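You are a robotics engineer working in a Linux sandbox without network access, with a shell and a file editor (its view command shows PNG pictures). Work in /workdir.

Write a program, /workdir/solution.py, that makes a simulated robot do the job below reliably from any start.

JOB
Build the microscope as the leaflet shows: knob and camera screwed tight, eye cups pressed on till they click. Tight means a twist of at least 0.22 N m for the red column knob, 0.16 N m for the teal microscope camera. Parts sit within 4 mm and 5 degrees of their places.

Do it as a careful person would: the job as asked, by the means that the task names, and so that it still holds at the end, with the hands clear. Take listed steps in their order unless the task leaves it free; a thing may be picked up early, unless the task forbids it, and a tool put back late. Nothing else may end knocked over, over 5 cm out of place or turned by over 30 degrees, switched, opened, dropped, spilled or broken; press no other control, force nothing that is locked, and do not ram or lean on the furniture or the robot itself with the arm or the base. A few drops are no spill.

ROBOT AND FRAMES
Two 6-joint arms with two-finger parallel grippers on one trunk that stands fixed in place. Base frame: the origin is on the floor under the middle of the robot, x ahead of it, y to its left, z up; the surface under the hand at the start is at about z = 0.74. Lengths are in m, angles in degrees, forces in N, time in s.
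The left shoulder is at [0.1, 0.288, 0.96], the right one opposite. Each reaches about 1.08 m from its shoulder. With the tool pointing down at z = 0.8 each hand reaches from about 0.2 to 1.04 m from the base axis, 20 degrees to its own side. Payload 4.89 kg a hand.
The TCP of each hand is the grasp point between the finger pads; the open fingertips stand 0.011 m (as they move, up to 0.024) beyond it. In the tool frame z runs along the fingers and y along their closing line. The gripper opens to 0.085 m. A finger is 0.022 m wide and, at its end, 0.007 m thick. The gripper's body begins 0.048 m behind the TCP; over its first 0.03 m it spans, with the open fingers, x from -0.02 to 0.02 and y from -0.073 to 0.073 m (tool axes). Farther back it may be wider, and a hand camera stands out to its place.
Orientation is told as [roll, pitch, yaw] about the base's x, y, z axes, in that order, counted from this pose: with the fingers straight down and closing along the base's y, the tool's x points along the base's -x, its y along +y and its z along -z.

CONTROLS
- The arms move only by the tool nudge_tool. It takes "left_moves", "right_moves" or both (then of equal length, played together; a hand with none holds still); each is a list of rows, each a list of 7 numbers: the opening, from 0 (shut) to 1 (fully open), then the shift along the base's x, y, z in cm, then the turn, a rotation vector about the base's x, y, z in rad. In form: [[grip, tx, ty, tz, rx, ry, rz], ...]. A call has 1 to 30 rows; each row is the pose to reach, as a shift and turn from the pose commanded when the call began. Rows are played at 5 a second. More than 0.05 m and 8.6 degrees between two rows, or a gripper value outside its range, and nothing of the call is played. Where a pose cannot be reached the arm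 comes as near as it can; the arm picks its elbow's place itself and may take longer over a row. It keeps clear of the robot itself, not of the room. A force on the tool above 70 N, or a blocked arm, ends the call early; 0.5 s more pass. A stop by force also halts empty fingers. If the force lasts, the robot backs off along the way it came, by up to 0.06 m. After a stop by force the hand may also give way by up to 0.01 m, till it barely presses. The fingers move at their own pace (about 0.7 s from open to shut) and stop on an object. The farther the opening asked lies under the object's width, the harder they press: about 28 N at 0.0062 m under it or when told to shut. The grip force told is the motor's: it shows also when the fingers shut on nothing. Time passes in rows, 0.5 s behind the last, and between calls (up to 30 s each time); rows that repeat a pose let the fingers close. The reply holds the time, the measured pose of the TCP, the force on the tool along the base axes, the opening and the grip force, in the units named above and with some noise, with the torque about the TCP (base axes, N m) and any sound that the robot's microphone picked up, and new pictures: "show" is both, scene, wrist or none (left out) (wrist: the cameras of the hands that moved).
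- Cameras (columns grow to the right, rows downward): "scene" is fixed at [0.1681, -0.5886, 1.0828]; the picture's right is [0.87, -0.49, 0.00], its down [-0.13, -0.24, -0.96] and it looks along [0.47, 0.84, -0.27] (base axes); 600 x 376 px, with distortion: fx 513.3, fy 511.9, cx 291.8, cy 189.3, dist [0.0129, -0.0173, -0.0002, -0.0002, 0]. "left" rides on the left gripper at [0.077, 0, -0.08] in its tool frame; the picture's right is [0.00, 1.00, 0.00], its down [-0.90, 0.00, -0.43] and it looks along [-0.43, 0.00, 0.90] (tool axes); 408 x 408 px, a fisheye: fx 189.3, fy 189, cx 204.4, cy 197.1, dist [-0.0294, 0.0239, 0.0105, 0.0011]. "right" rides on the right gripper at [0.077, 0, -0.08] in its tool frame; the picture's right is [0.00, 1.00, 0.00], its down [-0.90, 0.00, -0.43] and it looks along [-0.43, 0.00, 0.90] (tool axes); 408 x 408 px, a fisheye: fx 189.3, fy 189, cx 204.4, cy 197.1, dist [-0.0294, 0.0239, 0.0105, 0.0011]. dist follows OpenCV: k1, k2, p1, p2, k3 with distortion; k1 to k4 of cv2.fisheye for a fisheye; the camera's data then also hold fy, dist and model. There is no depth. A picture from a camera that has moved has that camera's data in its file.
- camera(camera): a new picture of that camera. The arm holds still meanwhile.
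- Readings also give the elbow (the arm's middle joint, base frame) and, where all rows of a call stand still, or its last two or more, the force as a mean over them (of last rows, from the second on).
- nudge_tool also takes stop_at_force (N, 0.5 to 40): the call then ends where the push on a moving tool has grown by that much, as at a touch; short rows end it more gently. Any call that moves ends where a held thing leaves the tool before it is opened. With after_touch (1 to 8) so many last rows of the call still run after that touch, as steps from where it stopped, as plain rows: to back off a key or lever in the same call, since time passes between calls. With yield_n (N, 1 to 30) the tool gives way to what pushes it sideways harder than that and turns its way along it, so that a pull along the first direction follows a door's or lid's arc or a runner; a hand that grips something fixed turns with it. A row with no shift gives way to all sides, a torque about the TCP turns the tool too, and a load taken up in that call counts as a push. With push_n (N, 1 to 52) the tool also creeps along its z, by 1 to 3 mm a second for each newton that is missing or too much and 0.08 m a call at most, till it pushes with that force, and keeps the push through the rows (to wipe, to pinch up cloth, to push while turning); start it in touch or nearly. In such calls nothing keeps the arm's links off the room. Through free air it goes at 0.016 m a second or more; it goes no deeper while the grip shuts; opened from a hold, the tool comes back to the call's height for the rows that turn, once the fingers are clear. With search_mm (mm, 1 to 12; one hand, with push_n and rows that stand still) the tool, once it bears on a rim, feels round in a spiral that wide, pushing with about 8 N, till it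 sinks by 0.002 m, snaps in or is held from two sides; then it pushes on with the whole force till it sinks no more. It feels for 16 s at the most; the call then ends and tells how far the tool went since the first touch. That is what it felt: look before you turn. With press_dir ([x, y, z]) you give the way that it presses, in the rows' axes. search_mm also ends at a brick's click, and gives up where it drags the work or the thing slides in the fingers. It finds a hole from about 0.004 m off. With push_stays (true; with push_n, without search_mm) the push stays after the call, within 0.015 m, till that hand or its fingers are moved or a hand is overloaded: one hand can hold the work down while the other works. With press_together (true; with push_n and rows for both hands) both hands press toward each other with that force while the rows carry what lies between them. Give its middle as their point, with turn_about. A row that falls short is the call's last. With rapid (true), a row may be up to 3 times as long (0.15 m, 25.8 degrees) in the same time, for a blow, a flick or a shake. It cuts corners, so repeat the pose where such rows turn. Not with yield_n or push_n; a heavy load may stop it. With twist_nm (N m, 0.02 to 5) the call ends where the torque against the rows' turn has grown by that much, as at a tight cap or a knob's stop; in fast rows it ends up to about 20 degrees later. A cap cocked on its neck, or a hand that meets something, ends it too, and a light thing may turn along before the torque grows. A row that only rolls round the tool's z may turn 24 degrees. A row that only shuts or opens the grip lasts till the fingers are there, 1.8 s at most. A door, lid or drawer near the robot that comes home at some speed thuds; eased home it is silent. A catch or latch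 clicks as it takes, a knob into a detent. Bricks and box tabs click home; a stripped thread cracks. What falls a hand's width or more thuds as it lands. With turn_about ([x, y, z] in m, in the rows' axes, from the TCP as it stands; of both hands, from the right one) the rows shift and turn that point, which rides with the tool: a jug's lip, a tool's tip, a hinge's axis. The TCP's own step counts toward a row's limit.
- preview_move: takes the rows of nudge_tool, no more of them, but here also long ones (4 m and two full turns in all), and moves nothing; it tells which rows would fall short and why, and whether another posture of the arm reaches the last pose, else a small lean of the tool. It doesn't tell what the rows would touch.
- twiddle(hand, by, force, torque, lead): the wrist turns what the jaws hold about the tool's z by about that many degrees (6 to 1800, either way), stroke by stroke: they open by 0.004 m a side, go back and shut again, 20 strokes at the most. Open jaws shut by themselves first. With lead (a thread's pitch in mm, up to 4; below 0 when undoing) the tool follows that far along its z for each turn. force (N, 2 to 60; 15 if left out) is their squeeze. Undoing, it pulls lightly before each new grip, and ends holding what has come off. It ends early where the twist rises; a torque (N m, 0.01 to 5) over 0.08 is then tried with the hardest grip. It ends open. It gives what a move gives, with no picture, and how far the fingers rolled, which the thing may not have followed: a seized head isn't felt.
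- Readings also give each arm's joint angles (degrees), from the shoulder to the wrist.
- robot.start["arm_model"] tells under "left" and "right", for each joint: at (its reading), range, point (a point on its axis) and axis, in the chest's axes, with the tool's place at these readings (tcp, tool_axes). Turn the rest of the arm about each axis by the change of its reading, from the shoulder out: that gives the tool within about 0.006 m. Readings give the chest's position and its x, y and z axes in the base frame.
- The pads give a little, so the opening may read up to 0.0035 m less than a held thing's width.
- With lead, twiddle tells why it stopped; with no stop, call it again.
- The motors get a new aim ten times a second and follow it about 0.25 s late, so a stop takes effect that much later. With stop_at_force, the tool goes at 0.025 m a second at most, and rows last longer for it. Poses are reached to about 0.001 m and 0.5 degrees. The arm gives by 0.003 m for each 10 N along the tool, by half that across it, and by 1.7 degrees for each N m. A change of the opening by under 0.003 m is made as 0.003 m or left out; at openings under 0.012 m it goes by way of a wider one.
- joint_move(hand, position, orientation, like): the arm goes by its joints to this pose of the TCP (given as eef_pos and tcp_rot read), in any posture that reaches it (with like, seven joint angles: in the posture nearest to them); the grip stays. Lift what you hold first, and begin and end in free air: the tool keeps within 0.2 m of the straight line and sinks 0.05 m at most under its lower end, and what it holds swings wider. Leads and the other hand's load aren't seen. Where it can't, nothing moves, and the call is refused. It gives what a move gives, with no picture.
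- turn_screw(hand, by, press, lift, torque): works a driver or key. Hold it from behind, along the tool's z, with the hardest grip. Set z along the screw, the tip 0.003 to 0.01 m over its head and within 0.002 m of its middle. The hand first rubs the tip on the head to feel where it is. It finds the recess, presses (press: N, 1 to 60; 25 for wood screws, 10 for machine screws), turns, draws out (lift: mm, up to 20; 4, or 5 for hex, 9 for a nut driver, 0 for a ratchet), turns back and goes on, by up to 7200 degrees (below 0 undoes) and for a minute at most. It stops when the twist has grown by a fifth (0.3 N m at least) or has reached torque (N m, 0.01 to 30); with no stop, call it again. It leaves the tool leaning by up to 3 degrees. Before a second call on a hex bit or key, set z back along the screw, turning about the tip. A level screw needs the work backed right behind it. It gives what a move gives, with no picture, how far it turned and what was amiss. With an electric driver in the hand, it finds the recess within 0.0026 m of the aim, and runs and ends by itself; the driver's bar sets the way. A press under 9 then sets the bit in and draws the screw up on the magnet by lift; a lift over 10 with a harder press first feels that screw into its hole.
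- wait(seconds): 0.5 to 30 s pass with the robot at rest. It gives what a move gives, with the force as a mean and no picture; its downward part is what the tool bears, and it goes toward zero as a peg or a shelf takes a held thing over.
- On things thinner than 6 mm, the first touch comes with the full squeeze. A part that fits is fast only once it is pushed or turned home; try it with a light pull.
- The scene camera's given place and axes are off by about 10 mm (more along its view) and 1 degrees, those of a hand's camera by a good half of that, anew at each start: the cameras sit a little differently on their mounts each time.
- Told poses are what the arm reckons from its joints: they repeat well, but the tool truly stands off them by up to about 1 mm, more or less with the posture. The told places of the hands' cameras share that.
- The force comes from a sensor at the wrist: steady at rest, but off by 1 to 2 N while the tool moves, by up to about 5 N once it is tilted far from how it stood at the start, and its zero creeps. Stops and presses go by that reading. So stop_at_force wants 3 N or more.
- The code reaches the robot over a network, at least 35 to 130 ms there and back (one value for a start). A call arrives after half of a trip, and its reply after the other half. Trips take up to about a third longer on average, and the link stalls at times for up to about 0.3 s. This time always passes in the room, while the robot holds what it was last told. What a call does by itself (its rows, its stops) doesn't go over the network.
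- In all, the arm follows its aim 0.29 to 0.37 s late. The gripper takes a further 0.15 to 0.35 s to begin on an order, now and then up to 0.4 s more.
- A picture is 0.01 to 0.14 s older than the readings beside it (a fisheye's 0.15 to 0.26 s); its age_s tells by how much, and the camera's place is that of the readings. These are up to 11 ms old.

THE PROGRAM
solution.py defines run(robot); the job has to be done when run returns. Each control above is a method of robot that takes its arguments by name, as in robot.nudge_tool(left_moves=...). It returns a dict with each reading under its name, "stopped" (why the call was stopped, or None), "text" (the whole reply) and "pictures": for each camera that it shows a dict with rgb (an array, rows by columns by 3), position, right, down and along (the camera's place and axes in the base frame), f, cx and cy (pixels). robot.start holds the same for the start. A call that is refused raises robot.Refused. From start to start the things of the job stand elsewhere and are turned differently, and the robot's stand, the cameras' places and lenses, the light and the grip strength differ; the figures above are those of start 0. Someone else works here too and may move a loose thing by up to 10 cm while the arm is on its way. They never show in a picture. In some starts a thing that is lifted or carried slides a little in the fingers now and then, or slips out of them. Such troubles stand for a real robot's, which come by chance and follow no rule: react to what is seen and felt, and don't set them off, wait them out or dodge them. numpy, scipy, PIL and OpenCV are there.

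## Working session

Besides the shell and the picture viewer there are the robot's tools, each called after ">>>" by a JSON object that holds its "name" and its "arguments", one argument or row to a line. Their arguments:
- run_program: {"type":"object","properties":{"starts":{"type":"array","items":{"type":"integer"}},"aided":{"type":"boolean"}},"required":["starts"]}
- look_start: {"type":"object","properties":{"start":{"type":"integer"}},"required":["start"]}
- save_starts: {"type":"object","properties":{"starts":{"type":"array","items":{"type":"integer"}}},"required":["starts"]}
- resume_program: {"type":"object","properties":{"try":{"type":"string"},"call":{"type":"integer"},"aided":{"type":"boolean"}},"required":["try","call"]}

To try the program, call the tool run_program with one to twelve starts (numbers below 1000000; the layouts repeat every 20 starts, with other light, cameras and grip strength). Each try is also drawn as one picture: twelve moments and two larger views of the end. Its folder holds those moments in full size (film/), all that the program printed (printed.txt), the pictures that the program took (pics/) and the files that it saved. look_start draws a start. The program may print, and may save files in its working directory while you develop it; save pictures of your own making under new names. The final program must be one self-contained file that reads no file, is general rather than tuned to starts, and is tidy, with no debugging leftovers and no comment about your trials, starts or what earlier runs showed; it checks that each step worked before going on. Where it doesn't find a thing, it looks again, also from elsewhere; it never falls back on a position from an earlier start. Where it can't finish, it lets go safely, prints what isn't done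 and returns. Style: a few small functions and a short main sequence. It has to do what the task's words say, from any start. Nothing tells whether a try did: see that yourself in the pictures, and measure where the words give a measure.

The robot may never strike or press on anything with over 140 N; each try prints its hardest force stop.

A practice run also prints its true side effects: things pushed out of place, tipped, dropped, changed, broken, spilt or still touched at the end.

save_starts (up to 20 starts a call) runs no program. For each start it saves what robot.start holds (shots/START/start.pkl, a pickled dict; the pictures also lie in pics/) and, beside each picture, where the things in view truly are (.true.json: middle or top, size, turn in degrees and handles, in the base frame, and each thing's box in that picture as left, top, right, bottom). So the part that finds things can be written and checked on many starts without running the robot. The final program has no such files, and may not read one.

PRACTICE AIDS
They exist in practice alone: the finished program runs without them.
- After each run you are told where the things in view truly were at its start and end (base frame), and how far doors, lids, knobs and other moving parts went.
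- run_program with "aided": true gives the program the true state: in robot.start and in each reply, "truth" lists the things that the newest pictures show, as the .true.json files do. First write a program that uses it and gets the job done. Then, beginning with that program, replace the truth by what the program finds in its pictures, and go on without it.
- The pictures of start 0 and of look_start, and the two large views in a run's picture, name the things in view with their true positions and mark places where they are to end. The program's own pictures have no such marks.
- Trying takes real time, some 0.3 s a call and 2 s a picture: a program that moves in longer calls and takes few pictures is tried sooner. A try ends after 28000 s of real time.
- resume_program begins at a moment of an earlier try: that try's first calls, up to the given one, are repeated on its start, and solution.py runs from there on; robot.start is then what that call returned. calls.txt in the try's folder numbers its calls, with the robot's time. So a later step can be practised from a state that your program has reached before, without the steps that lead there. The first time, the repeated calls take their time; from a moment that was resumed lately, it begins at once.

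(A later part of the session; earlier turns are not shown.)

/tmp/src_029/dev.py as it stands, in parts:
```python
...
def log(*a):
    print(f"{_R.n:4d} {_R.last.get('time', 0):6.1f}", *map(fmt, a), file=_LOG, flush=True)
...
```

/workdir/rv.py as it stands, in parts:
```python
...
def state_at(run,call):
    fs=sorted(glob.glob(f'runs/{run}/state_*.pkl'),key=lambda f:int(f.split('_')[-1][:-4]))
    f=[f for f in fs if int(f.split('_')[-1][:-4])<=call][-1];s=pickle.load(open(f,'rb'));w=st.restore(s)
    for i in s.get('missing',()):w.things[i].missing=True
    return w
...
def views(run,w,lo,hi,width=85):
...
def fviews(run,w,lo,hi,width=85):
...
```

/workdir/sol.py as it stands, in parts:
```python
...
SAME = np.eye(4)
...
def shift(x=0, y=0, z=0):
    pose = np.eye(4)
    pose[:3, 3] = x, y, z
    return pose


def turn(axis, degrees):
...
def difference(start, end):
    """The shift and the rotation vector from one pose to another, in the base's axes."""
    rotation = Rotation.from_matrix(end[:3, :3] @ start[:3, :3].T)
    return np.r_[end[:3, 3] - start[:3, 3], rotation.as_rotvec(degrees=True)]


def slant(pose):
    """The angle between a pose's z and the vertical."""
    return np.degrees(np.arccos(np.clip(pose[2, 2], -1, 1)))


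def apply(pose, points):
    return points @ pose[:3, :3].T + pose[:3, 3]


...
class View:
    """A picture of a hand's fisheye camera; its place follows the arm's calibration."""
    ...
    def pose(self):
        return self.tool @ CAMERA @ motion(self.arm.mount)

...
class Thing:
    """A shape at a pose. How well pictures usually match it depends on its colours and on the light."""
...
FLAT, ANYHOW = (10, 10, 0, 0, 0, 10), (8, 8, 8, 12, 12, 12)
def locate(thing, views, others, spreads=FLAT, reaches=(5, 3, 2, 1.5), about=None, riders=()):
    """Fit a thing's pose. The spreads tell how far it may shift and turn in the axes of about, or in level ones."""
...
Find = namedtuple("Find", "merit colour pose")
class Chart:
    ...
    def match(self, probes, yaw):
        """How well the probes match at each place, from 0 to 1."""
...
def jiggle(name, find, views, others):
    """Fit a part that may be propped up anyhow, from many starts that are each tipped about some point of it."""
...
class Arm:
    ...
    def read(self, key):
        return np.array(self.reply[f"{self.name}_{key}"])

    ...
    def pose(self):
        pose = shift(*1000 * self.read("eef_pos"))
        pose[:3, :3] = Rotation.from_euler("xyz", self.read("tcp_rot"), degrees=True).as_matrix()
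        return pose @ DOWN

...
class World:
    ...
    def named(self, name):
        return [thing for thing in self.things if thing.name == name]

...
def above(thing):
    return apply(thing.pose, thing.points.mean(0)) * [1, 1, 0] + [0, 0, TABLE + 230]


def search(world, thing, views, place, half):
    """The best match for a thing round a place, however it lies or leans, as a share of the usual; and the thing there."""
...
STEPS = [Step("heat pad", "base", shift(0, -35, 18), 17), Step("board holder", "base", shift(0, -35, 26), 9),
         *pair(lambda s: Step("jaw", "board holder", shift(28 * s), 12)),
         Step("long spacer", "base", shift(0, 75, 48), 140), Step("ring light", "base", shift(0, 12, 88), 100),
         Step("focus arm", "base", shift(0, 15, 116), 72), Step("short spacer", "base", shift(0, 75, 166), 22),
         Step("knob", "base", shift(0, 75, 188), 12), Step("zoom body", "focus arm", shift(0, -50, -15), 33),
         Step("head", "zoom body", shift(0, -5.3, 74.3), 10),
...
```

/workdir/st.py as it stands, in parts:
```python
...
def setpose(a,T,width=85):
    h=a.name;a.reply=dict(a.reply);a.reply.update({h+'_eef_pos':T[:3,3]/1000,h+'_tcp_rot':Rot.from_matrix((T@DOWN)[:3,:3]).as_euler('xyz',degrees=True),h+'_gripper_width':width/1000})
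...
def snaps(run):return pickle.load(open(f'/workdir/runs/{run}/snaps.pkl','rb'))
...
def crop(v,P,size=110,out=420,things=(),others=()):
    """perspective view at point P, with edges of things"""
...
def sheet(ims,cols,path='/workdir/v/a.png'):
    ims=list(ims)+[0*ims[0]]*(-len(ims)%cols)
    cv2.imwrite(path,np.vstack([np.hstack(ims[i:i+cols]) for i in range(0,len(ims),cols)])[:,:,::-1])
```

```bash
cd /workdir && export OMP_NUM_THREADS=1 OPENBLAS_NUM_THREADS=1 && cat > t_j2.py <<'E'
import st,rv,re,sys,time,glob,resource
from sol import *
for run,n,name,u,P in [('022_start309',66,'board holder',.68,[530.24,356.37,751.75]),('027_start303',52,'heat pad',.77,[612.45,194.25,754.59]),('027_start316',53,'heat pad',.57,[808.37,172.42,752.28])]:
    w=rv.state_at(run,n-1);t=max(w.named(name),key=lambda t:t.missing);t.missing=False;t.usual=u
    V=rv.views(run,w,n-8,n,w.arms[0].opening if w.builder is w.arms[0] else w.arms[1].opening);others=[o for o in w.things if o is not t]
    r,f=search(w,t,V,above(t),130);print(run,r*u,f.pose[:3,3],locate(f,V,others,ANYHOW,(1.5,)))
    for dz in (-4,-3,-2,-1,1,2,3):
        g=Thing(name,shift(z=dz)@f.pose);print('   ',dz,locate(g,V,others,ANYHOW,(2.5,1.5)),g.pose[:3,3])
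    ck=rv.state_at(run,n);print([ (x.name,x.pose[:3,3]) for x in ck.named(name)])
E
python t_j2.py; python - <<'E'
import st,rv,time
from sol import *
w=rv.state_at('027_start312',58);t=w.named('board holder')[0];t.missing=False;t.usual=.65
V=rv.fviews('029_start312',w,77,86,55);r,f=search(w,t,V,above(t),130);print(len(V),r,f.pose[:3,3],slant(f.pose))
E
```

```text
022_start309 0.4509878 [530.53 357.63 754.92] Match(share=np.float32(0.82888484), count=np.float32(779.98065))
    -4 Match(share=np.float32(0.8263368), count=np.float32(777.58295)) [530.49 357.65 754.93]
    -3 Match(share=np.float32(0.8285368), count=np.float32(780.4817)) [530.51 357.64 754.94]
    -2 Match(share=np.float32(0.8302194), count=np.float32(782.06665)) [530.5  357.64 754.95]
    -1 Match(share=np.float32(0.82555217), count=np.float32(777.67017)) [530.5  357.64 754.94]
    1 Match(share=np.float32(0.8314879), count=np.float32(783.2616)) [530.5  357.63 754.98]
    2 Match(share=np.float32(0.8317922), count=np.float32(783.5482)) [530.5  357.64 754.99]
    3 Match(share=np.float32(0.8333516), count=np.float32(785.0172)) [530.51 357.63 754.99]
[('board holder', array([528.72, 361.01, 740.  ]))]
027_start303 0.37903446 [613.74 194.45 755.14] Match(share=np.float32(0.6658311), count=np.float32(352.89047))
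    -4 Match(share=np.float32(0.67521584), count=np.float32(357.86438)) [613.75 194.45 755.14]
    -3 Match(share=np.float32(0.67522687), count=np.float32(357.87024)) [613.74 194.46 755.14]
    -2 Match(share=np.float32(0.6751798), count=np.float32(357.84528)) [613.74 194.46 755.16]
    -1 Match(share=np.float32(0.67517644), count=np.float32(357.8435)) [613.73 194.46 755.16]
    1 Match(share=np.float32(0.67527956), count=np.float32(357.89816)) [613.74 194.46 755.16]
    2 Match(share=np.float32(0.66770935), count=np.float32(353.88596)) [613.74 194.46 755.18]
    3 Match(share=np.float32(0.67522126), count=np.float32(357.86728)) [613.74 194.46 755.16]
[('heat pad', array([617.05, 189.1 , 740.  ]))]
027_start316 0.3260895 [806.53 173.29 752.16] Match(share=np.float32(0.6788991), count=np.float32(370.0))
    -4 Match(share=np.float32(0.6727605), count=np.float32(368.0)) [806.5  173.28 752.15]
    -3 Match(share=np.float32(0.67824495), count=np.float32(371.0)) [806.5  173.28 752.17]
    -2 Match(share=np.float32(0.67948717), count=np.float32(371.0)) [806.49 173.28 752.18]
    -1 Match(share=np.float32(0.6886447), count=np.float32(376.0)) [806.47 173.25 752.26]
    1 Match(share=np.float32(0.67582417), count=np.float32(369.0)) [806.47 173.25 752.27]
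    2 Match(share=np.float32(0.6849817), count=np.float32(374.0)) [806.44 173.22 752.41]
    3 Match(share=np.float32(0.6183486), count=np.float32(337.0)) [806.19 172.83 753.66]
[('heat pad', array([842.93, 142.9 , 740.  ]))]
4 0.25311503 [ 848.82 -302.32  817.38] 80.75355285919917
```

```bash
cd /workdir && export OMP_NUM_THREADS=1 OPENBLAS_NUM_THREADS=1 && mkdir -p /tmp/old && grep -v '#D$' runs/029_start312/solution.py | sed '/^import pickle, time, traceback/,$d' > /tmp/old/sol.py && cp st.py rv.py /tmp/old/ && cat > /tmp/old/t.py <<'E'
import st,rv,time,sol
from sol import *
print(sol.__file__)
w=rv.state_at('022_start309',65);t=w.named('board holder')[0];t.missing=False;t.usual=.68
V=rv.views('022_start309',w,58,66,62);r,f=search(w,t,V,above(t),130);print(len(V),r*t.usual,f.pose[:3,3],slant(f.pose))
w=rv.state_at('027_start312',58);t=w.named('board holder')[0];t.missing=False;t.usual=.65
V=rv.fviews('029_start312',w,77,86,55);r,f=search(w,t,V,above(t),130);print(len(V),r*t.usual,f.pose[:3,3],slant(f.pose))
S=[s for s in st.snaps('029_start312') if s['tag']=='again'][:4]
V2=[]
for s in S:
    a=w.arms[s['hand']=='right'];st.setpose(a,s['tool'],s['width']);V2.append(View(a,s['picture']))
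for a,b in zip(V,V2):print(difference(a.pose,b.pose),np.abs(a.rgb.astype(int)-b.rgb).mean(),b.width)
r,f=search(w,t,V2,above(t),130);print(len(V),r*t.usual,f.pose[:3,3],slant(f.pose))
E
cp /tmp/old/t.py t_j3.py; python /tmp/old/t.py > /tmp/o.txt & python t_j3.py; wait; cat /tmp/o.txt
```

```text
/workdir/sol.py
4 0.4509461 [530.53 357.63 754.92] 12.263088210342728
4 0.16452476 [ 848.82 -302.32  817.38] 80.75355285919917
[-0.41 -0.56 -0.15 -0.13  0.03 -0.06] 0.0 66.4
[ 0.42 -1.01 -0.21 -0.12 -0.11 -0.05] 0.0 66.4
[ 0.83 -0.59 -0.08 -0.03 -0.06 -0.03] 0.0 66.4
[-0.12  0.11 -0.08 -0.04  0.04  0.03] 0.0 66.4
4 0.34151477 [ 888.56 -294.48  789.11] 8.055444360739443
/tmp/old/sol.py
4 0.4443323 [530.64 357.6  754.67] 11.747685205451656
4 0.13745077 [ 890.26 -307.08  775.39] 91.29732425516424
[-0.41 -0.56 -0.15 -0.13  0.03 -0.06] 0.0 66.4
[ 0.42 -1.01 -0.21 -0.12 -0.11 -0.05] 0.0 66.4
[ 0.83 -0.59 -0.08 -0.03 -0.06 -0.03] 0.0 66.4
[-0.12  0.11 -0.08 -0.04  0.04  0.03] 0.0 66.4
4 0.34341657 [ 888.5  -294.48  789.12] 7.980423222155729
```

```bash
cd /workdir && export OMP_NUM_THREADS=1 OPENBLAS_NUM_THREADS=1 && cat > t_r2.py <<'E'
import st,rv,time
from sol import *
w=rv.state_at('031_start408',183);t=w.named('ring light')[0];t.missing=False
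V=rv.fviews('031_start408',w,220,228,0);others=[o for o in w.things if o is not t];seat=w.built[0].pose@STEPS[5].seat
print(len(V))
for z in range(0,112,6):
    g=Thing(t.name,seat@shift(z=z));t0=time.time()
    m=locate(g,V,others,(1,1,3,2,2,2),(4,3,2,1.5),seat);d=difference(SAME,inv(seat)@g.pose)
    g=Thing(t.name,seat@shift(z=z));m2=locate(g,V,others,ANYHOW,(6,4,2.5,1.5))
    print(z,'%.2f'%m.share,d,'%.2f'%m2.share,difference(SAME,inv(seat)@g.pose),round(time.time()-t0,1))
f=jiggle(t.name,Find(0,1,seat@shift(z=90)),V,others);print(f.merit*1.2,difference(SAME,inv(seat)@f.pose),apply(inv(seat)@f.pose,np.array([0,63,0.])))
E
python t_r2.py
```

```text
4
0 0.23 [-0.26 -0.68 -1.94 -0.21  0.05 -0.17] 0.25 [ 0.28 -0.24 -1.6   1.35  2.5  -1.91] 0.7
6 0.22 [ 1.   -0.24  3.7   1.28  0.84 -1.22] 0.24 [ 1.01  0.26  4.23  3.3   2.67 -1.68] 0.5
12 0.23 [ 1.54 -0.57  8.22  0.59  1.5  -0.69] 0.25 [ 1.81 -1.08  6.66 -0.39  3.91 -0.49] 0.5
18 0.20 [ 0.16 -0.99 19.82  1.12 -0.28 -0.47] 0.24 [ 2.81 -2.36 15.32 -2.55 -3.25 -0.38] 0.5
24 0.21 [ 0.61 -0.98 22.4   1.04  0.03 -0.05] 0.23 [ 2.5  -1.5  19.37 -2.44 -4.89 -0.88] 0.5
30 0.19 [ 0.91  0.5  27.92 -0.31  0.63 -0.12] 0.22 [ 2.95 -0.35 26.43 -4.05 -5.83  0.03] 0.5
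36 0.19 [-0.18  0.27 35.88 -0.66 -0.12  0.24] 0.22 [ 2.51  2.37 36.73  5.51 -2.67  0.31] 0.5
42 0.20 [ 0.32  0.59 40.1   0.07  0.3   0.02] 0.30 [ 1.93  5.52 49.88  9.76 -0.02  0.32] 0.5
48 0.23 [ 0.41  1.66 49.96 -1.4   0.41  1.55] 0.37 [ 1.8   5.92 52.74 12.94  0.98  0.79] 0.6
54 0.25 [ 1.77  1.55 52.75 -1.29  1.47  1.01] 0.33 [ 1.81  4.22 57.02 12.65  2.21  0.53] 0.6
60 0.19 [ 0.14 -0.32 60.06  0.5   0.1   0.26] 0.28 [ 3.02  1.85 61.16 10.83 -8.58 -1.38] 0.6
66 0.24 [ 1.52 -0.29 67.1   0.26  1.07 -0.46] 0.29 [ 2.57  1.08 63.45  9.34 -8.61 -1.72] 0.6
72 0.23 [ 1.2  -1.02 68.89  0.81  0.95 -1.14] 0.26 [ 2.14 -1.91 66.47  3.28 -0.67  0.58] 0.6
78 0.19 [-0.63  0.69 77.49 -0.33 -0.31 -0.24] 0.20 [ 0.25 -0.83 76.83  9.5  -3.42 -1.7 ] 0.6
84 0.16 [-0.54  0.35 84.97 -0.13 -0.28 -0.35] 0.17 [-1.43 -1.31 83.99  0.71  2.39 -0.3 ] 0.6
90 0.16 [-0.3   0.04 89.23 -0.03 -0.01 -0.12] 0.19 [-0.98 -1.07 91.77 -2.89  2.79  0.37] 0.6
96 0.16 [ 0.3  -0.26 95.27 -0.02  0.14 -0.3 ] 0.16 [ 0.97 -0.75 95.01 -1.13 -2.26 -0.32] 0.6
102 0.16 [  0.17   0.66 104.07  -0.15   0.1   -0.78] 0.15 [  0.84   0.81 104.65  -0.21  -1.09  -0.83] 0.6
108 0.14 [ -0.41   0.13 107.06  -0.01  -0.21  -0.15] 0.15 [ -0.1    0.81 106.07   1.1    2.01   0.37] 0.6
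0.20769043 [ -0.26   3.17 106.68  31.92  12.87   2.42] [  1.07  56.63 139.98]
```

```bash
cd /workdir && export OMP_NUM_THREADS=1 OPENBLAS_NUM_THREADS=1 && cat > t_r2.py <<'E'
import st,rv,time
from sol import *
w=rv.state_at('031_start408',183);t=w.named('ring light')[0];t.missing=False
V=rv.fviews('031_start408',w,220,228,0);others=[o for o in w.things if o is not t];seat=w.built[0].pose@STEPS[5].seat
R=[]
for z in (90,96,102):
  for a in range(0,50,7):
    g=Thing(t.name,seat@shift(0,63,z)@turn('x',a)@shift(0,-63,0));m2=locate(g,V,others,ANYHOW,(6,4,2.5,1.5))
    R.append((m2.share,g));print(z,a,'%.2f'%m2.share,difference(SAME,inv(seat)@g.pose),apply(inv(seat)@g.pose,np.array([0,63,0.])))
g=max(R,key=lambda r:r[0])[1]
st.sheet([st.crop(v,apply(g.pose,g.points.mean(0)),200,400,[g],others) for v in V],4)
E
python t_r2.py
```

```text
90 0 0.19 [-0.98 -1.07 91.77 -2.89  2.79  0.37] [-1.46 61.85 88.61]
90 7 0.21 [-0.43 -0.73 79.14 11.01 -1.1  -1.46] [ 1.05 61.09 91.19]
90 14 0.29 [ 0.39  2.09 70.11 18.44 -1.22 -1.59] [ 1.89 61.83 90.06]
90 21 0.82 [ 2.01  6.48 59.9  29.45 -0.92  0.46] [ 1.27 61.34 90.86]
90 28 0.82 [ 2.01  6.49 59.9  29.45 -0.92  0.47] [ 1.26 61.35 90.86]
90 35 0.40 [ 1.95  9.73 55.8  34.28 -0.71  0.37] [ 1.34 61.79 91.28]
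90 42 0.31 [ 2.19 14.94 49.83 41.14 -0.54  0.55] [ 1.42 62.38 91.27]
90 49 0.25 [ 2.11 19.55 46.05 47.55 -0.04  0.88] [ 1.23 62.07 92.53]
96 0 0.16 [ 0.97 -0.75 95.01 -1.13 -2.26 -0.32] [ 1.34 62.24 93.77]
96 7 0.21 [-1.42 -2.92 85.31  4.45  0.67 -1.6 ] [ 0.37 59.86 90.19]
96 14 0.22 [-1.9   0.58 76.51 14.3   0.6  -2.44] [ 0.83 61.57 92.05]
96 21 0.28 [ 0.66  2.96 67.92 20.67 -1.   -1.16] [ 1.71 61.89 90.17]
96 28 0.82 [ 2.01  6.49 59.9  29.45 -0.93  0.46] [ 1.27 61.35 90.87]
96 35 0.40 [ 1.93  9.75 55.9  34.15 -0.88  0.25] [ 1.39 61.89 91.26]
96 42 0.34 [ 1.84 14.14 52.81 38.65 -0.66  0.09] [ 1.51 63.34 92.15]
96 49 0.28 [ 2.14 20.31 47.32 45.25 -0.16  0.77] [ 1.31 64.65 92.06]
102 0 0.15 [  0.84   0.81 104.65  -0.21  -1.09  -0.83] [  1.76  63.8  104.43]
102 7 0.18 [-1.31  1.11 94.4   8.01  1.26 -1.42] [  0.35  63.48 103.15]
102 14 0.20 [-1.29  2.51 82.75 11.42  0.36 -1.4 ] [ 0.28 64.24 95.22]
102 21 0.23 [-1.15  5.21 78.3  24.79  3.61  0.08] [ -0.39  62.4  104.7 ]
102 28 0.82 [ 2.01  6.5  59.91 29.45 -0.93  0.46] [ 1.27 61.35 90.88]
102 35 0.82 [ 2.01  6.5  59.91 29.45 -0.93  0.46] [ 1.27 61.36 90.87]
102 42 0.34 [ 1.87 14.2  54.74 38.34 -1.74 -0.9 ] [ 2.17 63.6  93.82]
102 49 0.27 [ 1.94 20.6  49.63 45.5   0.24  0.91] [ 1.13 64.75 94.57]
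```

View /workdir/v/a.png

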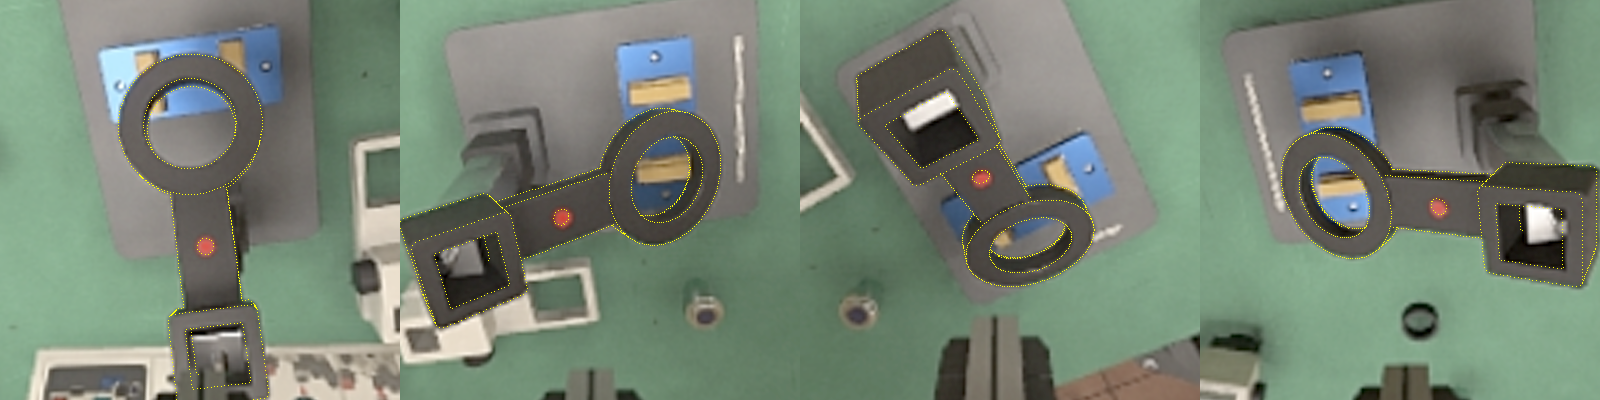

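```bash
cd /workdir && cat > t_slid.py <<'E'
import glob,re
tot=0
for d in sorted(glob.glob('runs/0*')):
    if int(d[5:8])<16: continue
    try: L=open(d+'/log.txt').read().splitlines()
    except: continue
    for i,l in enumerate(L):
        if ' plan ' in l: name=re.search(r'(left|right) (.*?) \[',l)[2];ferry='FERRY' in l
        if re.match(r'\s*\d+\s+\S+ hold ',l):
            tot+=1
            w=l.split();firm=float(w[3]);loose=float(l.split('loose ')[1].split()[0])
            if 'SLID' in l or max(firm,loose)<0.35:
                out=[]
                for x in L[i+1:]:
                    if 'CHECKPOINT' in x:break
                    if 'TROUBLE' in x: out.append(x.split('TROUBLE')[1])
                    if ' search ' in x: out.append('search')
                print(d[5:],w[0],name,'F'*ferry,firm,loose,l.split('loose ')[1].split(' ',2)[2],out)
print(tot)
E
python t_slid.py
```

```text
016_start102 141 ring light F 0.23 0.83 [-0.22 0.75 3.72 0.13 2.93 0.17] 28.00 SLID []
016_start102 217 knob  0.51 0.82 [1.17 0.11 -2.08 0.07 -0.46 -0.00] 34.00 SLID []
016_start105 125 ring light F 0.42 0.82 [0.32 0.25 -1.22 -0.12 -0.07 0.11] 28.00 SLID []
016_start105 279 head  0.41 0.54 [0.25 0.15 -0.81 0.41 -0.20 0.16] 56.00 SLID []
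016_start114 59 heat pad  0.55 0.98 [0.43 0.11 2.88 -0.12 -0.17 -0.16] 49.90 SLID []
016_start114 329 eyepiece  0.5 0.66 [-0.37 0.23 2.75 -0.06 1.05 0.00] 29.50 SLID []
016_start115 58 board holder  0.37 0.86 [0.30 0.12 3.89 0.14 -0.06 0.09] 50.10 SLID []
016_start115 180 short spacer  0.6 0.77 [-0.07 -0.11 0.93 -0.03 -0.68 0.11] 36.00 SLID []
016_start116 58 board holder  0.32 0.88 [0.07 0.31 4.49 0.04 -0.26 -0.19] 50.10 SLID []
016_start116 141 focus arm  0.25 0.81 [1.47 0.54 0.62 0.19 -4.30 -0.05] 43.90 SLID []
016_start116 259 head  0.4 0.62 [0.46 0.66 0.10 0.18 -2.13 -0.51] 30.00 SLID []
016_start116 288 eyepiece F 0.37 0.5 [-1.15 0.24 1.03 0.07 2.88 -0.58] 29.30 SLID []Traceback (most recent call last):
  File "/workdir/t_slid.py", line 8, in <module>
    if ' plan ' in l: name=re.search(r'(left|right) (.*?) \[',l)[2];ferry='FERRY' in l
                           ~~~~~~~~~~~~~~~~~~~~~~~~~~~~~~~~~~~~~^^^
TypeError: 'NoneType' object is not subscriptable
```

```bash
cd /workdir && sed -i "s/if ' plan ' in l: name/if re.match(r'\\\\s*\\\\d+\\\\s+\\\\S+ plan \\\\S+ (left|right)',l): name/" t_slid.py && python t_slid.py | tail -n +13
```

```text
016_start117 55 board holder  0.58 0.89 [-0.66 1.10 1.39 0.15 2.91 -0.03] 39.20 SLID []
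016_start117 107 long spacer  0.7 0.94 [-2.91 1.10 2.32 0.22 6.95 -0.36] 36.00 SLID ['search']
016_start117 294 head F 0.47 0.73 [0.03 1.69 0.49 0.15 -0.73 0.21] 56.00 SLID []
016_start117 410 eye cup  0.57 0.81 [-2.66 -0.27 3.58 -0.12 -1.26 0.04] 32.00 SLID []
017_start104 124 knob F 0.58 0.85 [1.24 -0.02 -3.06 -0.19 2.60 0.24] 33.20 SLID []
017_start115 86 camera F 0.54 0.58 [1.26 0.10 -1.93 0.26 -9.83 -0.39] 38.10 SLID []
017_start115 108 camera F 0.58 0.75 [1.77 0.07 -3.45 0.08 -2.94 0.06] 38.10 SLID []
017_start115 138 adapter  0.55 0.7 [-0.92 1.18 1.27 -0.42 -1.87 0.05] 29.10 SLID []
017_start116 147 jaw F 0.69 0.7 [0.69 0.47 0.96 -0.33 -5.32 0.21] 40.00 SLID []
017_start116 416 eyepiece F 0.25 0.62 [1.70 0.80 2.05 -0.39 1.58 0.64] 29.30 SLID []
018_start200 98 long spacer  0.64 0.89 [-1.03 -0.38 -2.64 -0.00 5.50 -0.10] 36.00 SLID ['search', 'search']
018_start200 301 eye cup  0.56 0.74 [-3.19 0.28 3.49 -0.13 -1.54 -0.00] 32.00 SLID [' the eye cup does not sit right']
018_start200 360 eye cup  0.53 0.74 [-3.04 -0.23 3.98 -0.03 -2.14 0.00] 32.00 SLID [' the eye cup does not sit right']
018_start201 57 board holder  0.7 0.92 [0.29 0.36 -1.12 -0.12 0.07 0.02] 50.20 SLID []
018_start201 169 knob  0.51 0.69 [0.58 0.59 -1.91 -0.20 2.72 0.01] 33.40 SLID []
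018_start203 185 knob F 0.07 0.12 [-0.11 0.11 6.56 -0.02 -1.53 -0.03] 33.60 SLID []
018_start206 183 focus arm  0.45 0.87 [0.46 0.57 -0.11 0.06 -2.12 -0.14] 44.00 SLID []
018_start216 86 jaw  0.42 0.65 [-0.72 0.19 2.85 -0.06 -1.93 -0.05] 40.00 SLID []
018_start216 116 ring light  0.54 0.7 [0.19 0.29 -0.69 0.21 0.19 -0.02] 28.10 SLID []
018_start216 263 head  0.25 0.57 [1.89 0.67 -0.80 -0.02 -4.84 -0.68] 30.00 SLID []
018_start217 58 board holder  0.54 0.82 [-0.10 1.44 0.82 0.10 2.91 0.02] 39.20 SLID []
018_start217 126 long spacer  0.39 0.82 [1.28 -0.05 3.41 -0.05 1.81 0.43] 36.00 SLID []
018_start217 346 eye cup  0.48 0.66 [-1.48 0.17 2.48 -0.23 -1.81 0.02] 33.60 SLID []
018_start219 210 heat pad  0.46 0.86 [0.14 0.37 -1.80 -0.31 -0.00 0.00] 50.00 SLID []
018_start219 475 eyepiece  0.14 0.35 [2.28 -0.50 2.05 0.36 1.69 -0.09] 30.40 SLID ['search']
018_start219 550 camera  0.44 0.64 [-2.14 0.08 5.13 0.04 3.25 -0.07] 38.00 SLID []
020_start219 84 heat pad  0.37 0.57 [-0.31 -0.01 -0.93 0.03 0.55 0.18] 50.00 SLID ['search']
021_start205 125 ring light F 0.55 0.72 [-0.03 0.47 -0.60 0.02 -0.25 0.09] 28.00 SLID []
021_start207 95 jaw  0.49 0.8 [0.56 0.51 -2.83 0.08 1.62 -0.25] 40.10 SLID ['search', 'search', 'search']
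021_start208 335 head  0.46 0.62 [-0.60 0.48 -0.60 -0.44 0.81 -0.86] 30.00 SLID []
021_start209 333 eye cup  0.27 0.26 [1.55 0.67 0.95 0.00 -5.60 -0.02] 32.60  []
021_start209 351 eye cup  0.37 0.45 [-0.49 0.57 2.92 0.00 -2.66 -0.01] 31.80 SLID []
021_start210 117 ring light  0.19 0.6 [2.01 0.58 3.52 -0.08 0.08 -0.14] 40.10 SLID []
021_start210 248 head  0.26 0.58 [0.56 0.47 -0.07 -0.02 -2.26 0.12] 56.00 SLID []
021_start210 276 eyepiece  0.29 0.55 [-0.28 0.66 3.11 0.00 1.27 0.00] 29.30 SLID []
021_start210 341 camera  0.42 0.69 [0.43 -0.12 3.14 0.00 -1.47 0.07] 38.00 SLID []
021_start212 266 head  0.4 0.55 [-0.01 0.66 -0.92 0.00 0.04 -0.07] 56.00 SLID []
021_start212 326 eye cup  0.28 0.54 [1.03 0.25 2.23 0.00 -1.05 0.00] 32.80 SLID []
021_start213 327 eye cup  0.22 0.37 [0.05 -0.25 2.79 -0.00 -0.23 0.00] 32.80 SLID []
021_start214 167 focus arm  0.23 0.78 [1.22 0.39 0.95 -0.01 -4.33 -0.13] 43.90 SLID ['search']
021_start215 166 ring light  0.45 0.72 [-0.59 0.12 -1.03 -0.01 1.30 -0.07] 28.10 SLID []
021_start218 58 board holder  0.34 0.82 [-0.03 0.05 3.78 0.00 0.16 0.02] 49.90 SLID []
021_start218 286 head  0.26 0.51 [0.58 0.49 0.93 0.00 -3.69 0.27] 55.90 SLID []
021_start218 300 eyepiece  0.27 0.44 [3.15 0.76 -2.35 -0.01 -7.28 0.02] 29.70 SLID ['search', 'search', 'search']
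021_start218 319 eyepiece  0.32 0.45 [-0.95 -0.13 1.75 0.00 1.48 -0.00] 29.90 SLID []
022_start301 278 short spacer  0.32 0.76 [0.20 0.20 3.11 0.00 -0.93 0.41] 35.80 SLID ['search']
022_start301 321 knob F 0.47 0.61 [0.67 -0.20 0.12 0.01 -1.86 0.01] 33.60 SLID []
022_start301 363 knob F 0.53 0.65 [3.29 0.29 -0.71 0.01 -8.39 -0.01] 33.60 SLID []
022_start301 584 head  0.15 0.15 [3.77 0.35 4.86 -0.30 1.54 -0.36] 30.10  []
024_start309 474 eye cup  0.3 0.32 [0.10 -0.50 -0.38 -0.00 -0.33 -0.00] 31.60  [' the eye cup did not click']
025_start309 474 eye cup  0.32 0.32 [-0.27 -0.02 0.11 -0.00 0.88 0.00] 31.60  [' the eye cup did not click']
026_start309 494 eye cup  0.07 0.19 [-0.40 -0.02 4.52 0.00 1.86 -0.00] 34.30 SLID []
027_start301 161 long spacer  0.47 0.82 [1.80 -0.15 2.05 -0.01 -0.44 -0.01] 35.80 SLID []
027_start301 423 eyepiece  0.31 0.52 [0.96 0.52 1.53 0.01 -0.23 0.01] 29.10 SLID []
027_start301 450 eyepiece F 0.23 0.51 [3.56 0.55 -0.06 0.06 -15.70 0.03] 29.40 SLID []
027_start301 482 eyepiece  0.35 0.51 [0.79 0.41 -1.18 0.01 -4.86 0.02] 29.10 SLID ['search']
027_start301 535 eye cup  0.03 0.08 [2.11 0.11 -3.36 -0.00 -6.92 -0.00] 32.00 SLID [' the eye cup did not click']
027_start301 590 eye cup  0.26 0.36 [-3.08 -0.15 -0.56 -0.00 10.12 0.02] 31.70 SLID [' the eye cup did not click']
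027_start301 608 eye cup  0.04 0.05 [2.39 0.03 1.25 0.00 -7.83 0.00] 31.70 SLID []
027_start301 622 eye cup F 0.11 0.19 [-2.15 -0.03 -0.28 -0.00 6.03 -0.00] 32.60 SLID []
027_start301 680 eye cup F 0.31 0.49 [1.08 0.50 0.27 -0.00 -2.85 -0.00] 32.00 SLID []
027_start301 724 eye cup  0.36 0.49 [-6.08 0.22 5.95 0.01 6.10 -0.01] 31.70 SLID [' the eye cup did not click']
027_start301 742 eye cup  0.3 0.34 [1.59 0.61 -0.04 0.01 -4.91 -0.01] 31.70  [' the eye cup did not click']
027_start301 838 eye cup  0.29 0.6 [-2.81 1.01 3.20 -0.02 4.90 0.03] 32.60 SLID []
027_start303 380 eyepiece  0.35 0.65 [-0.24 -0.10 3.56 0.00 1.10 -0.00] 29.10 SLID []
027_start305 434 knob F 0.2 0.7 [-3.69 0.48 4.01 0.01 15.32 0.05] 33.30 SLID []
027_start305 469 knob F 0.53 0.82 [-0.50 -0.11 0.22 -0.01 2.45 -0.01] 33.70 SLID []
027_start316 61 zoom body F 0.13 0.64 [-0.15 0.71 6.02 -0.01 0.60 -0.11] 56.20 SLID []
027_start316 90 heat pad  0.27 0.24 [-0.21 -1.09 -1.34 -0.00 0.82 0.14] 50.40  []
027_start318 366 zoom body F 0.5 0.74 [0.01 -0.06 -0.00 -0.22 -2.01 0.13] 72.00 SLID []
027_start318 434 eyepiece  0.3 0.42 [2.07 0.41 0.39 0.00 -7.02 -0.01] 30.10 SLID ['search', 'search']
027_start318 549 adapter F 0.47 0.57 [1.44 -0.08 0.17 -0.01 -3.93 -0.01] 30.10 SLID []
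031_start400 72 jaw  0.66 0.81 [-0.04 0.65 1.83 0.01 -0.98 -0.05] 40.00 SLID []
031_start400 359 head  0.31 0.42 [-0.85 0.79 -0.75 0.67 4.98 -0.71] 30.00 SLID ['search']
031_start400 419 eyepiece  0.28 0.38 [-0.42 0.40 3.55 -0.00 1.89 0.00] 29.70 SLID []
031_start401 43 heat pad  0.59 0.93 [-0.15 0.10 4.54 -0.03 -3.70 0.19] 49.90 SLID []
031_start402 140 ring light F 0.3 0.72 [0.19 -0.05 3.73 0.02 2.06 0.11] 27.90 SLID []
031_start402 322 eyepiece  0.22 0.27 [0.24 0.03 7.96 -0.00 -1.07 -0.00] 30.00  []
031_start404 67 board holder  0.52 0.84 [0.09 0.00 -0.94 0.00 -0.36 -0.05] 50.00 SLID []
031_start404 134 long spacer  0.61 0.83 [-1.86 0.23 -0.91 0.01 3.57 0.01] 36.00 SLID ['search', 'search']
031_start404 271 zoom body  0.38 0.65 [-0.11 0.25 2.10 0.01 0.44 0.14] 55.90 SLID []
031_start405 313 eyepiece  0.58 0.7 [0.49 0.10 -0.52 0.03 -3.74 0.02] 29.60 SLID ['search']
031_start406 58 board holder  0.31 0.63 [0.20 0.07 4.42 0.01 -0.77 -0.10] 50.00 SLID []
031_start407 86 jaw  0.54 0.7 [-0.04 0.39 -1.01 -0.07 1.41 0.23] 40.20 SLID []
031_start408 179 ring light  0.18 0.58 [2.44 -0.03 3.94 0.08 -0.78 0.14] 28.00 SLID [' the ring light slipped out of the hand']
031_start416 189 knob  0.46 0.67 [-0.53 0.21 -0.59 -0.00 2.46 0.00] 34.00 SLID []
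031_start416 273 head  0.14 0.17 [1.74 0.24 -0.54 -0.53 -6.91 -0.82] 30.00  ['search']
031_start417 42 heat pad  0.14 0.23 [0.04 -0.14 -0.83 0.00 -0.21 1.26] 49.90 SLID [' the heat pad does not sit right']
031_start417 139 jaw  0.47 0.75 [-0.74 0.52 1.54 0.02 4.42 0.04] 40.00 SLID ['search']
891
```

```bash
cd /workdir && for x in 405:281 406:71 408:79 401:141 402:320 400:374; do s=${x%:*}; n=${x#*:}; echo "=== $s"; awk -v n=$n '$1>=n-22 && $1<=n+14' runs/031_start$s/log.txt | awk -v n=$n '/CHECKPOINT/&&$1<n{b=""} {b=b substr($0,1,210) "\n"} END{printf "%s",b}' | sed -E 's/\[[0-9. ]{60,}\]/[..]/'; done
```

```text
=== 405
 274  657.0 CHECKPOINT ==== eyepiece
 274  657.0 plan 0.00 left eyepiece [0.00 0.00 46.71 0.00 0.00 0.00] 30  0.00 30.10
 276  661.9 rival 105.27 108.91 [0.11 -0.02 0.00 0.00 0.00 14.99]
 276  661.9 before grasp 0.55 [0.42 0.43 0.00 0.00 0.00 0.00]
 279  669.2 gripped None 0.00 [18.30] [0.50 0.90 0.70 -0.13 0.11 0.01] [-0.75 0.36 0.11 0.12 0.07 0.01]
 281  673.0 TROUBLE the hand did not get hold of the eyepiece
 281  673.0 CHECKPOINT ==== eyepiece
 290  696.4 again eyepiece 0.40 [0.46 0.30 0.16] [774.30 82.75 754.58] 89.51 [94.75 -72.62 14.58 -105.46 35.35 106.37]
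 290  696.4 plan 0.00 left eyepiece [0.00 0.00 46.71 0.00 0.00 0.00] 30  0.00 30.10
 292  710.7 rival 108.74 110.15 [-0.03 -0.03 0.00 0.00 0.00 15.00]
 292  710.7 before grasp 0.56 [0.32 0.40 0.00 0.00 0.00 -0.00]
 295  719.8 gripped None 29.60 [23.70] [0.60 0.80 1.00 -0.12 0.11 0.02] [-0.33 0.03 -0.09 0.07 -0.12 -0.30]
=== 406
  64  161.6 CHECKPOINT ==== jaw
  64  161.6 plan 0.19 left jaw [0.00 0.00 38.45 0.00 0.00 90.00] 16  0.00 0.54
  66  167.3 rival 47.85 68.56 [-1.53 -0.28 0.00 0.00 0.00 -4.35]
  66  167.3 before grasp 0.51 [-0.24 0.33 0.00 0.00 0.00 -0.09]
  69  173.7 gripped None 0.00 [27.90] [1.40 -0.30 0.00 0.05 0.19 0.02] [-0.18 0.11 -0.25 0.17 0.14 0.12]
  71  177.3 TROUBLE the hand did not get hold of the jaw
  71  177.3 CHECKPOINT ==== jaw
  80  197.4 again jaw 0.51 [0.58 0.41 0.23 0.22] [522.68 520.82 740.00] 0.00 [25.56 -70.99 0.00 0.00 0.00 2.64]
  80  197.4 plan 0.27 left jaw [0.00 0.00 38.45 0.00 0.00 90.00] 16  0.00 0.54
  82  207.1 rival 84.55 83.07 [0.06 -0.09 0.00 0.00 0.00 -0.41]
  82  207.1 before grasp 0.62 [-0.50 0.25 0.00 0.00 0.00 -0.43]
  85  213.9 gripped None 16.00 [38.00] [0.90 0.10 0.60 -0.04 0.15 0.02] [-0.12 -0.13 -0.35 -0.12 0.07 0.14]
=== 408
  72  207.4 CHECKPOINT ==== board holder
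  72  207.4 plan 6.42 left board holder [-0.00 -5.72 29.12 15.69 -15.69 89.00] 39.30  0.00 0.00
  74  215.2 rival 263.52 263.58 [0.00 0.00 0.00 0.00 0.00 179.99]
  74  215.2 before grasp 0.85 [-0.05 0.20 0.00 0.00 0.00 0.20]
  77  222.0 gripped None 0.00 [20.20] [-0.30 -1.20 -0.50 0.13 -0.05 0.01] [0.11 -0.28 -0.18 0.00 -0.00 -0.25]
  79  225.8 TROUBLE the hand did not get hold of the board holder
  79  225.8 CHECKPOINT ==== board holder
  88  248.9 again board holder 0.55 [0.45 0.11 0.02] [659.91 649.44 740.00] 0.00 [18.94 54.17 0.00 0.00 0.00 176.45]
  88  248.9 plan 7.33 left board holder [-0.00 -8.37 29.19 23.51 -23.51 87.75] 39.30  0.00 0.00
  90  257.8 rival 240.97 241.98 [-0.00 -0.00 0.00 0.00 0.00 179.99]
  90  257.8 before grasp 0.79 [-0.10 -0.24 0.00 0.00 0.00 -0.12]
  93  265.2 gripped None 39.20 [24.60] [-0.40 -2.00 -0.60 0.24 -0.15 0.05] [-0.67 0.12 0.39 -0.19 -0.20 -0.08]
=== 401
 134  311.1 CHECKPOINT ==== ring light
 134  311.1 plan 2.19 left ring light [-0.00 6.90 26.90 7.85 -7.85 89.75] 28.20  0.00 0.00
 136  316.9 rival 312.67 312.66 [0.00 0.00 0.00 0.00 0.00 -0.00]
 136  316.9 before grasp 0.77 [0.06 0.27 0.00 0.00 0.00 0.04]
 139  323.6 gripped None 0.00 [24.30] [-0.10 0.20 0.10 -0.04 -0.02 0.02] [-0.23 0.41 0.70 -0.11 0.09 0.12]
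 141  327.1 TROUBLE the hand did not get hold of the ring light
 141  327.1 CHECKPOINT ==== ring light
 150  347.1 again ring light 0.55 [0.53 0.37 0.14 0.10 0.07] [714.13 644.85 740.00] 0.00 [62.44 19.19 0.00 0.00 0.00 -8.09]
 150  347.1 plan 2.19 left ring light [-0.00 11.89 27.68 15.69 -15.69 89.00] 28.20  0.00 0.00
 152  357.2 rival 41.33 309.24 [-1.78 23.17 0.00 -0.00 -0.00 -165.25]
 152  357.2 before grasp 0.75 [0.30 0.68 0.00 0.00 0.00 -0.25]
 155  363.8 gripped None 28.00 [37.90] [0.10 0.20 0.40 0.02 -0.04 0.00] [-0.07 -0.28 -0.12 -0.60 0.02 0.36]
=== 402
 303  754.5 CHECKPOINT ==== eyepiece
 303  754.5 plan 0.00 left eyepiece [0.00 0.00 46.71 0.00 0.00 0.00] 30  0.00 30.50
 305  764.6 rival 94.27 90.70 [0.10 0.09 0.00 0.00 0.00 30.00]
 305  764.6 before grasp 0.47 [-0.55 0.43 0.00 0.00 0.00 0.00]
 308  774.6 gripped None 30.00 [40.70] [-0.20 0.40 1.30 -0.02 -0.12 0.01] [0.08 -0.31 -0.09 -0.14 -0.04 0.31]
 311  781.1 hold 0.34 70.34 [-0.48 0.47] loose 0.39 80.88 [-0.15 0.20 -1.40 -0.00 0.47 0.02] 30.00 
 311  781.1 stack 0.50 [-0.43 -0.30 0.00 -0.00 0.00 0.09]
 311  781.1 host 0.42 [-0.61 0.10 0.00 -0.00 0.00 -0.02]
 314  789.5 lower -3 at [0.90 -0.24 12.79 -0.27 -0.50 -0.21] [-1.00 1.00 -0.20 -0.07 -0.40 -0.06] stopped in row 15 (left hand):
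 315  807.2 search [1.19 0.15 12.32 -0.72 -0.60 0.39] [-3.40 -3.60 5.60 -0.19 -0.36 -0.12] the left tool went since the first touch: [0.0005, 0.0008, -0.0003]
 316  810.2 lower -3 at [1.98 0.34 12.19 -0.43 -0.80 -0.46] [-1.00 -1.10 0.90 -0.11 -0.50 -0.11] stopped in row 7 (left hand): 
 317  827.9 search [0.75 1.08 12.06 -0.56 -0.50 0.99] [-4.10 -2.80 7.20 -0.17 -0.37 -0.12] the left tool went since the first touch: [-0.0003, 0.0006, -0.0003]
 318  830.1 lower -3 at [1.92 0.85 11.94 -0.46 -0.70 0.82] [-0.70 0.10 -0.40 -0.10 -0.38 -0.08] stopped in row 6 (left hand): 
 319  847.7 search [2.68 1.64 11.38 -0.39 -0.71 2.28] [-6.10 -2.10 3.00 -0.08 -0.31 -0.10] the left tool went since the first touch: [0.0008, 0.0004, 0.0001]
 320  850.3 lower 36 at [2.78 2.52 33.09 -0.70 -0.61 1.93] [-0.80 1.20 -3.10 -0.10 -0.32 -0.08] 
 320  850.3 TROUBLE the eyepiece did not go in
 320  850.3 CHECKPOINT ==== eyepiece
 322  855.4 hold 0.22 46.79 [-0.47 -0.22] loose 0.27 55.48 [0.24 0.03 7.96 -0.00 -1.07 -0.00] 30.00 
 324  859.8 lowered [-0.42 0.01 11.80 0.09 -0.05 -0.10] [-0.50 0.80 1.30 -0.10 -0.07 0.01]
 327  864.1 rival 80.54 74.31 [0.08 -0.01 0.00 0.00 0.00 29.99]
 327  864.1 set down 0.43 False [-1.30 0.68 0.00 0.00 0.00 0.00]
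 327  864.1 plan 0.00 left eyepiece [0.00 0.00 46.71 0.00 0.00 0.00] 30  0.00 30.50
 329  869.1 rival 87.80 89.23 [0.01 0.21 0.00 0.00 0.00 29.99]
 329  869.1 before grasp 0.46 [-0.35 0.17 0.00 0.00 0.00 0.00]
 332  877.3 gripped None 30.00 [40.50] [-0.70 0.70 1.00 -0.06 -0.12 0.01] [-0.26 0.24 0.31 0.00 0.00 0.21]
=== 400
 367 1079.6 CHECKPOINT ==== eyepiece
 367 1079.6 plan 0.00 left eyepiece [0.00 0.00 46.71 0.00 0.00 0.00] 30  0.00 29.67
 369 1088.2 rival 81.41 82.23 [-0.04 -0.02 0.00 0.00 0.00 29.99]
 369 1088.2 before grasp 0.42 [0.04 0.49 0.00 0.00 0.00 0.00]
 372 1096.2 gripped None 0.00 [27.30] [-0.50 0.40 1.20 -0.08 -0.09 0.03] [0.32 0.12 -0.49 0.10 0.17 -0.19]
 374 1100.6 TROUBLE the hand did not get hold of the eyepiece
 374 1100.6 CHECKPOINT ==== eyepiece
 384 1126.8 again eyepiece 0.42 [0.37 0.29 0.14] [730.71 -124.23 754.86] 89.77 [-27.52 -79.14 14.86 -46.34 85.42 67.12]
 384 1126.8 plan 0.01 left eyepiece [0.00 0.00 46.71 0.00 0.00 0.00] 30  0.00 29.67
 386 1161.6 rival 77.82 78.99 [0.01 -0.00 0.00 0.00 0.00 15.00]
 386 1161.6 before grasp 0.40 [0.81 -0.61 0.00 0.00 0.00 0.00]
```

```bash
cd /workdir && python - <<'E'
import cv2,numpy as np
ims=[cv2.imread(f'runs/031_start417/pics/{n}_left.png') for n in ['046','055','062','065']]
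cv2.imwrite('v/a.png',np.hstack([(255*(i/255.)**.7).astype(np.uint8) for i in ims]))
E
```

```text
(no output)
```

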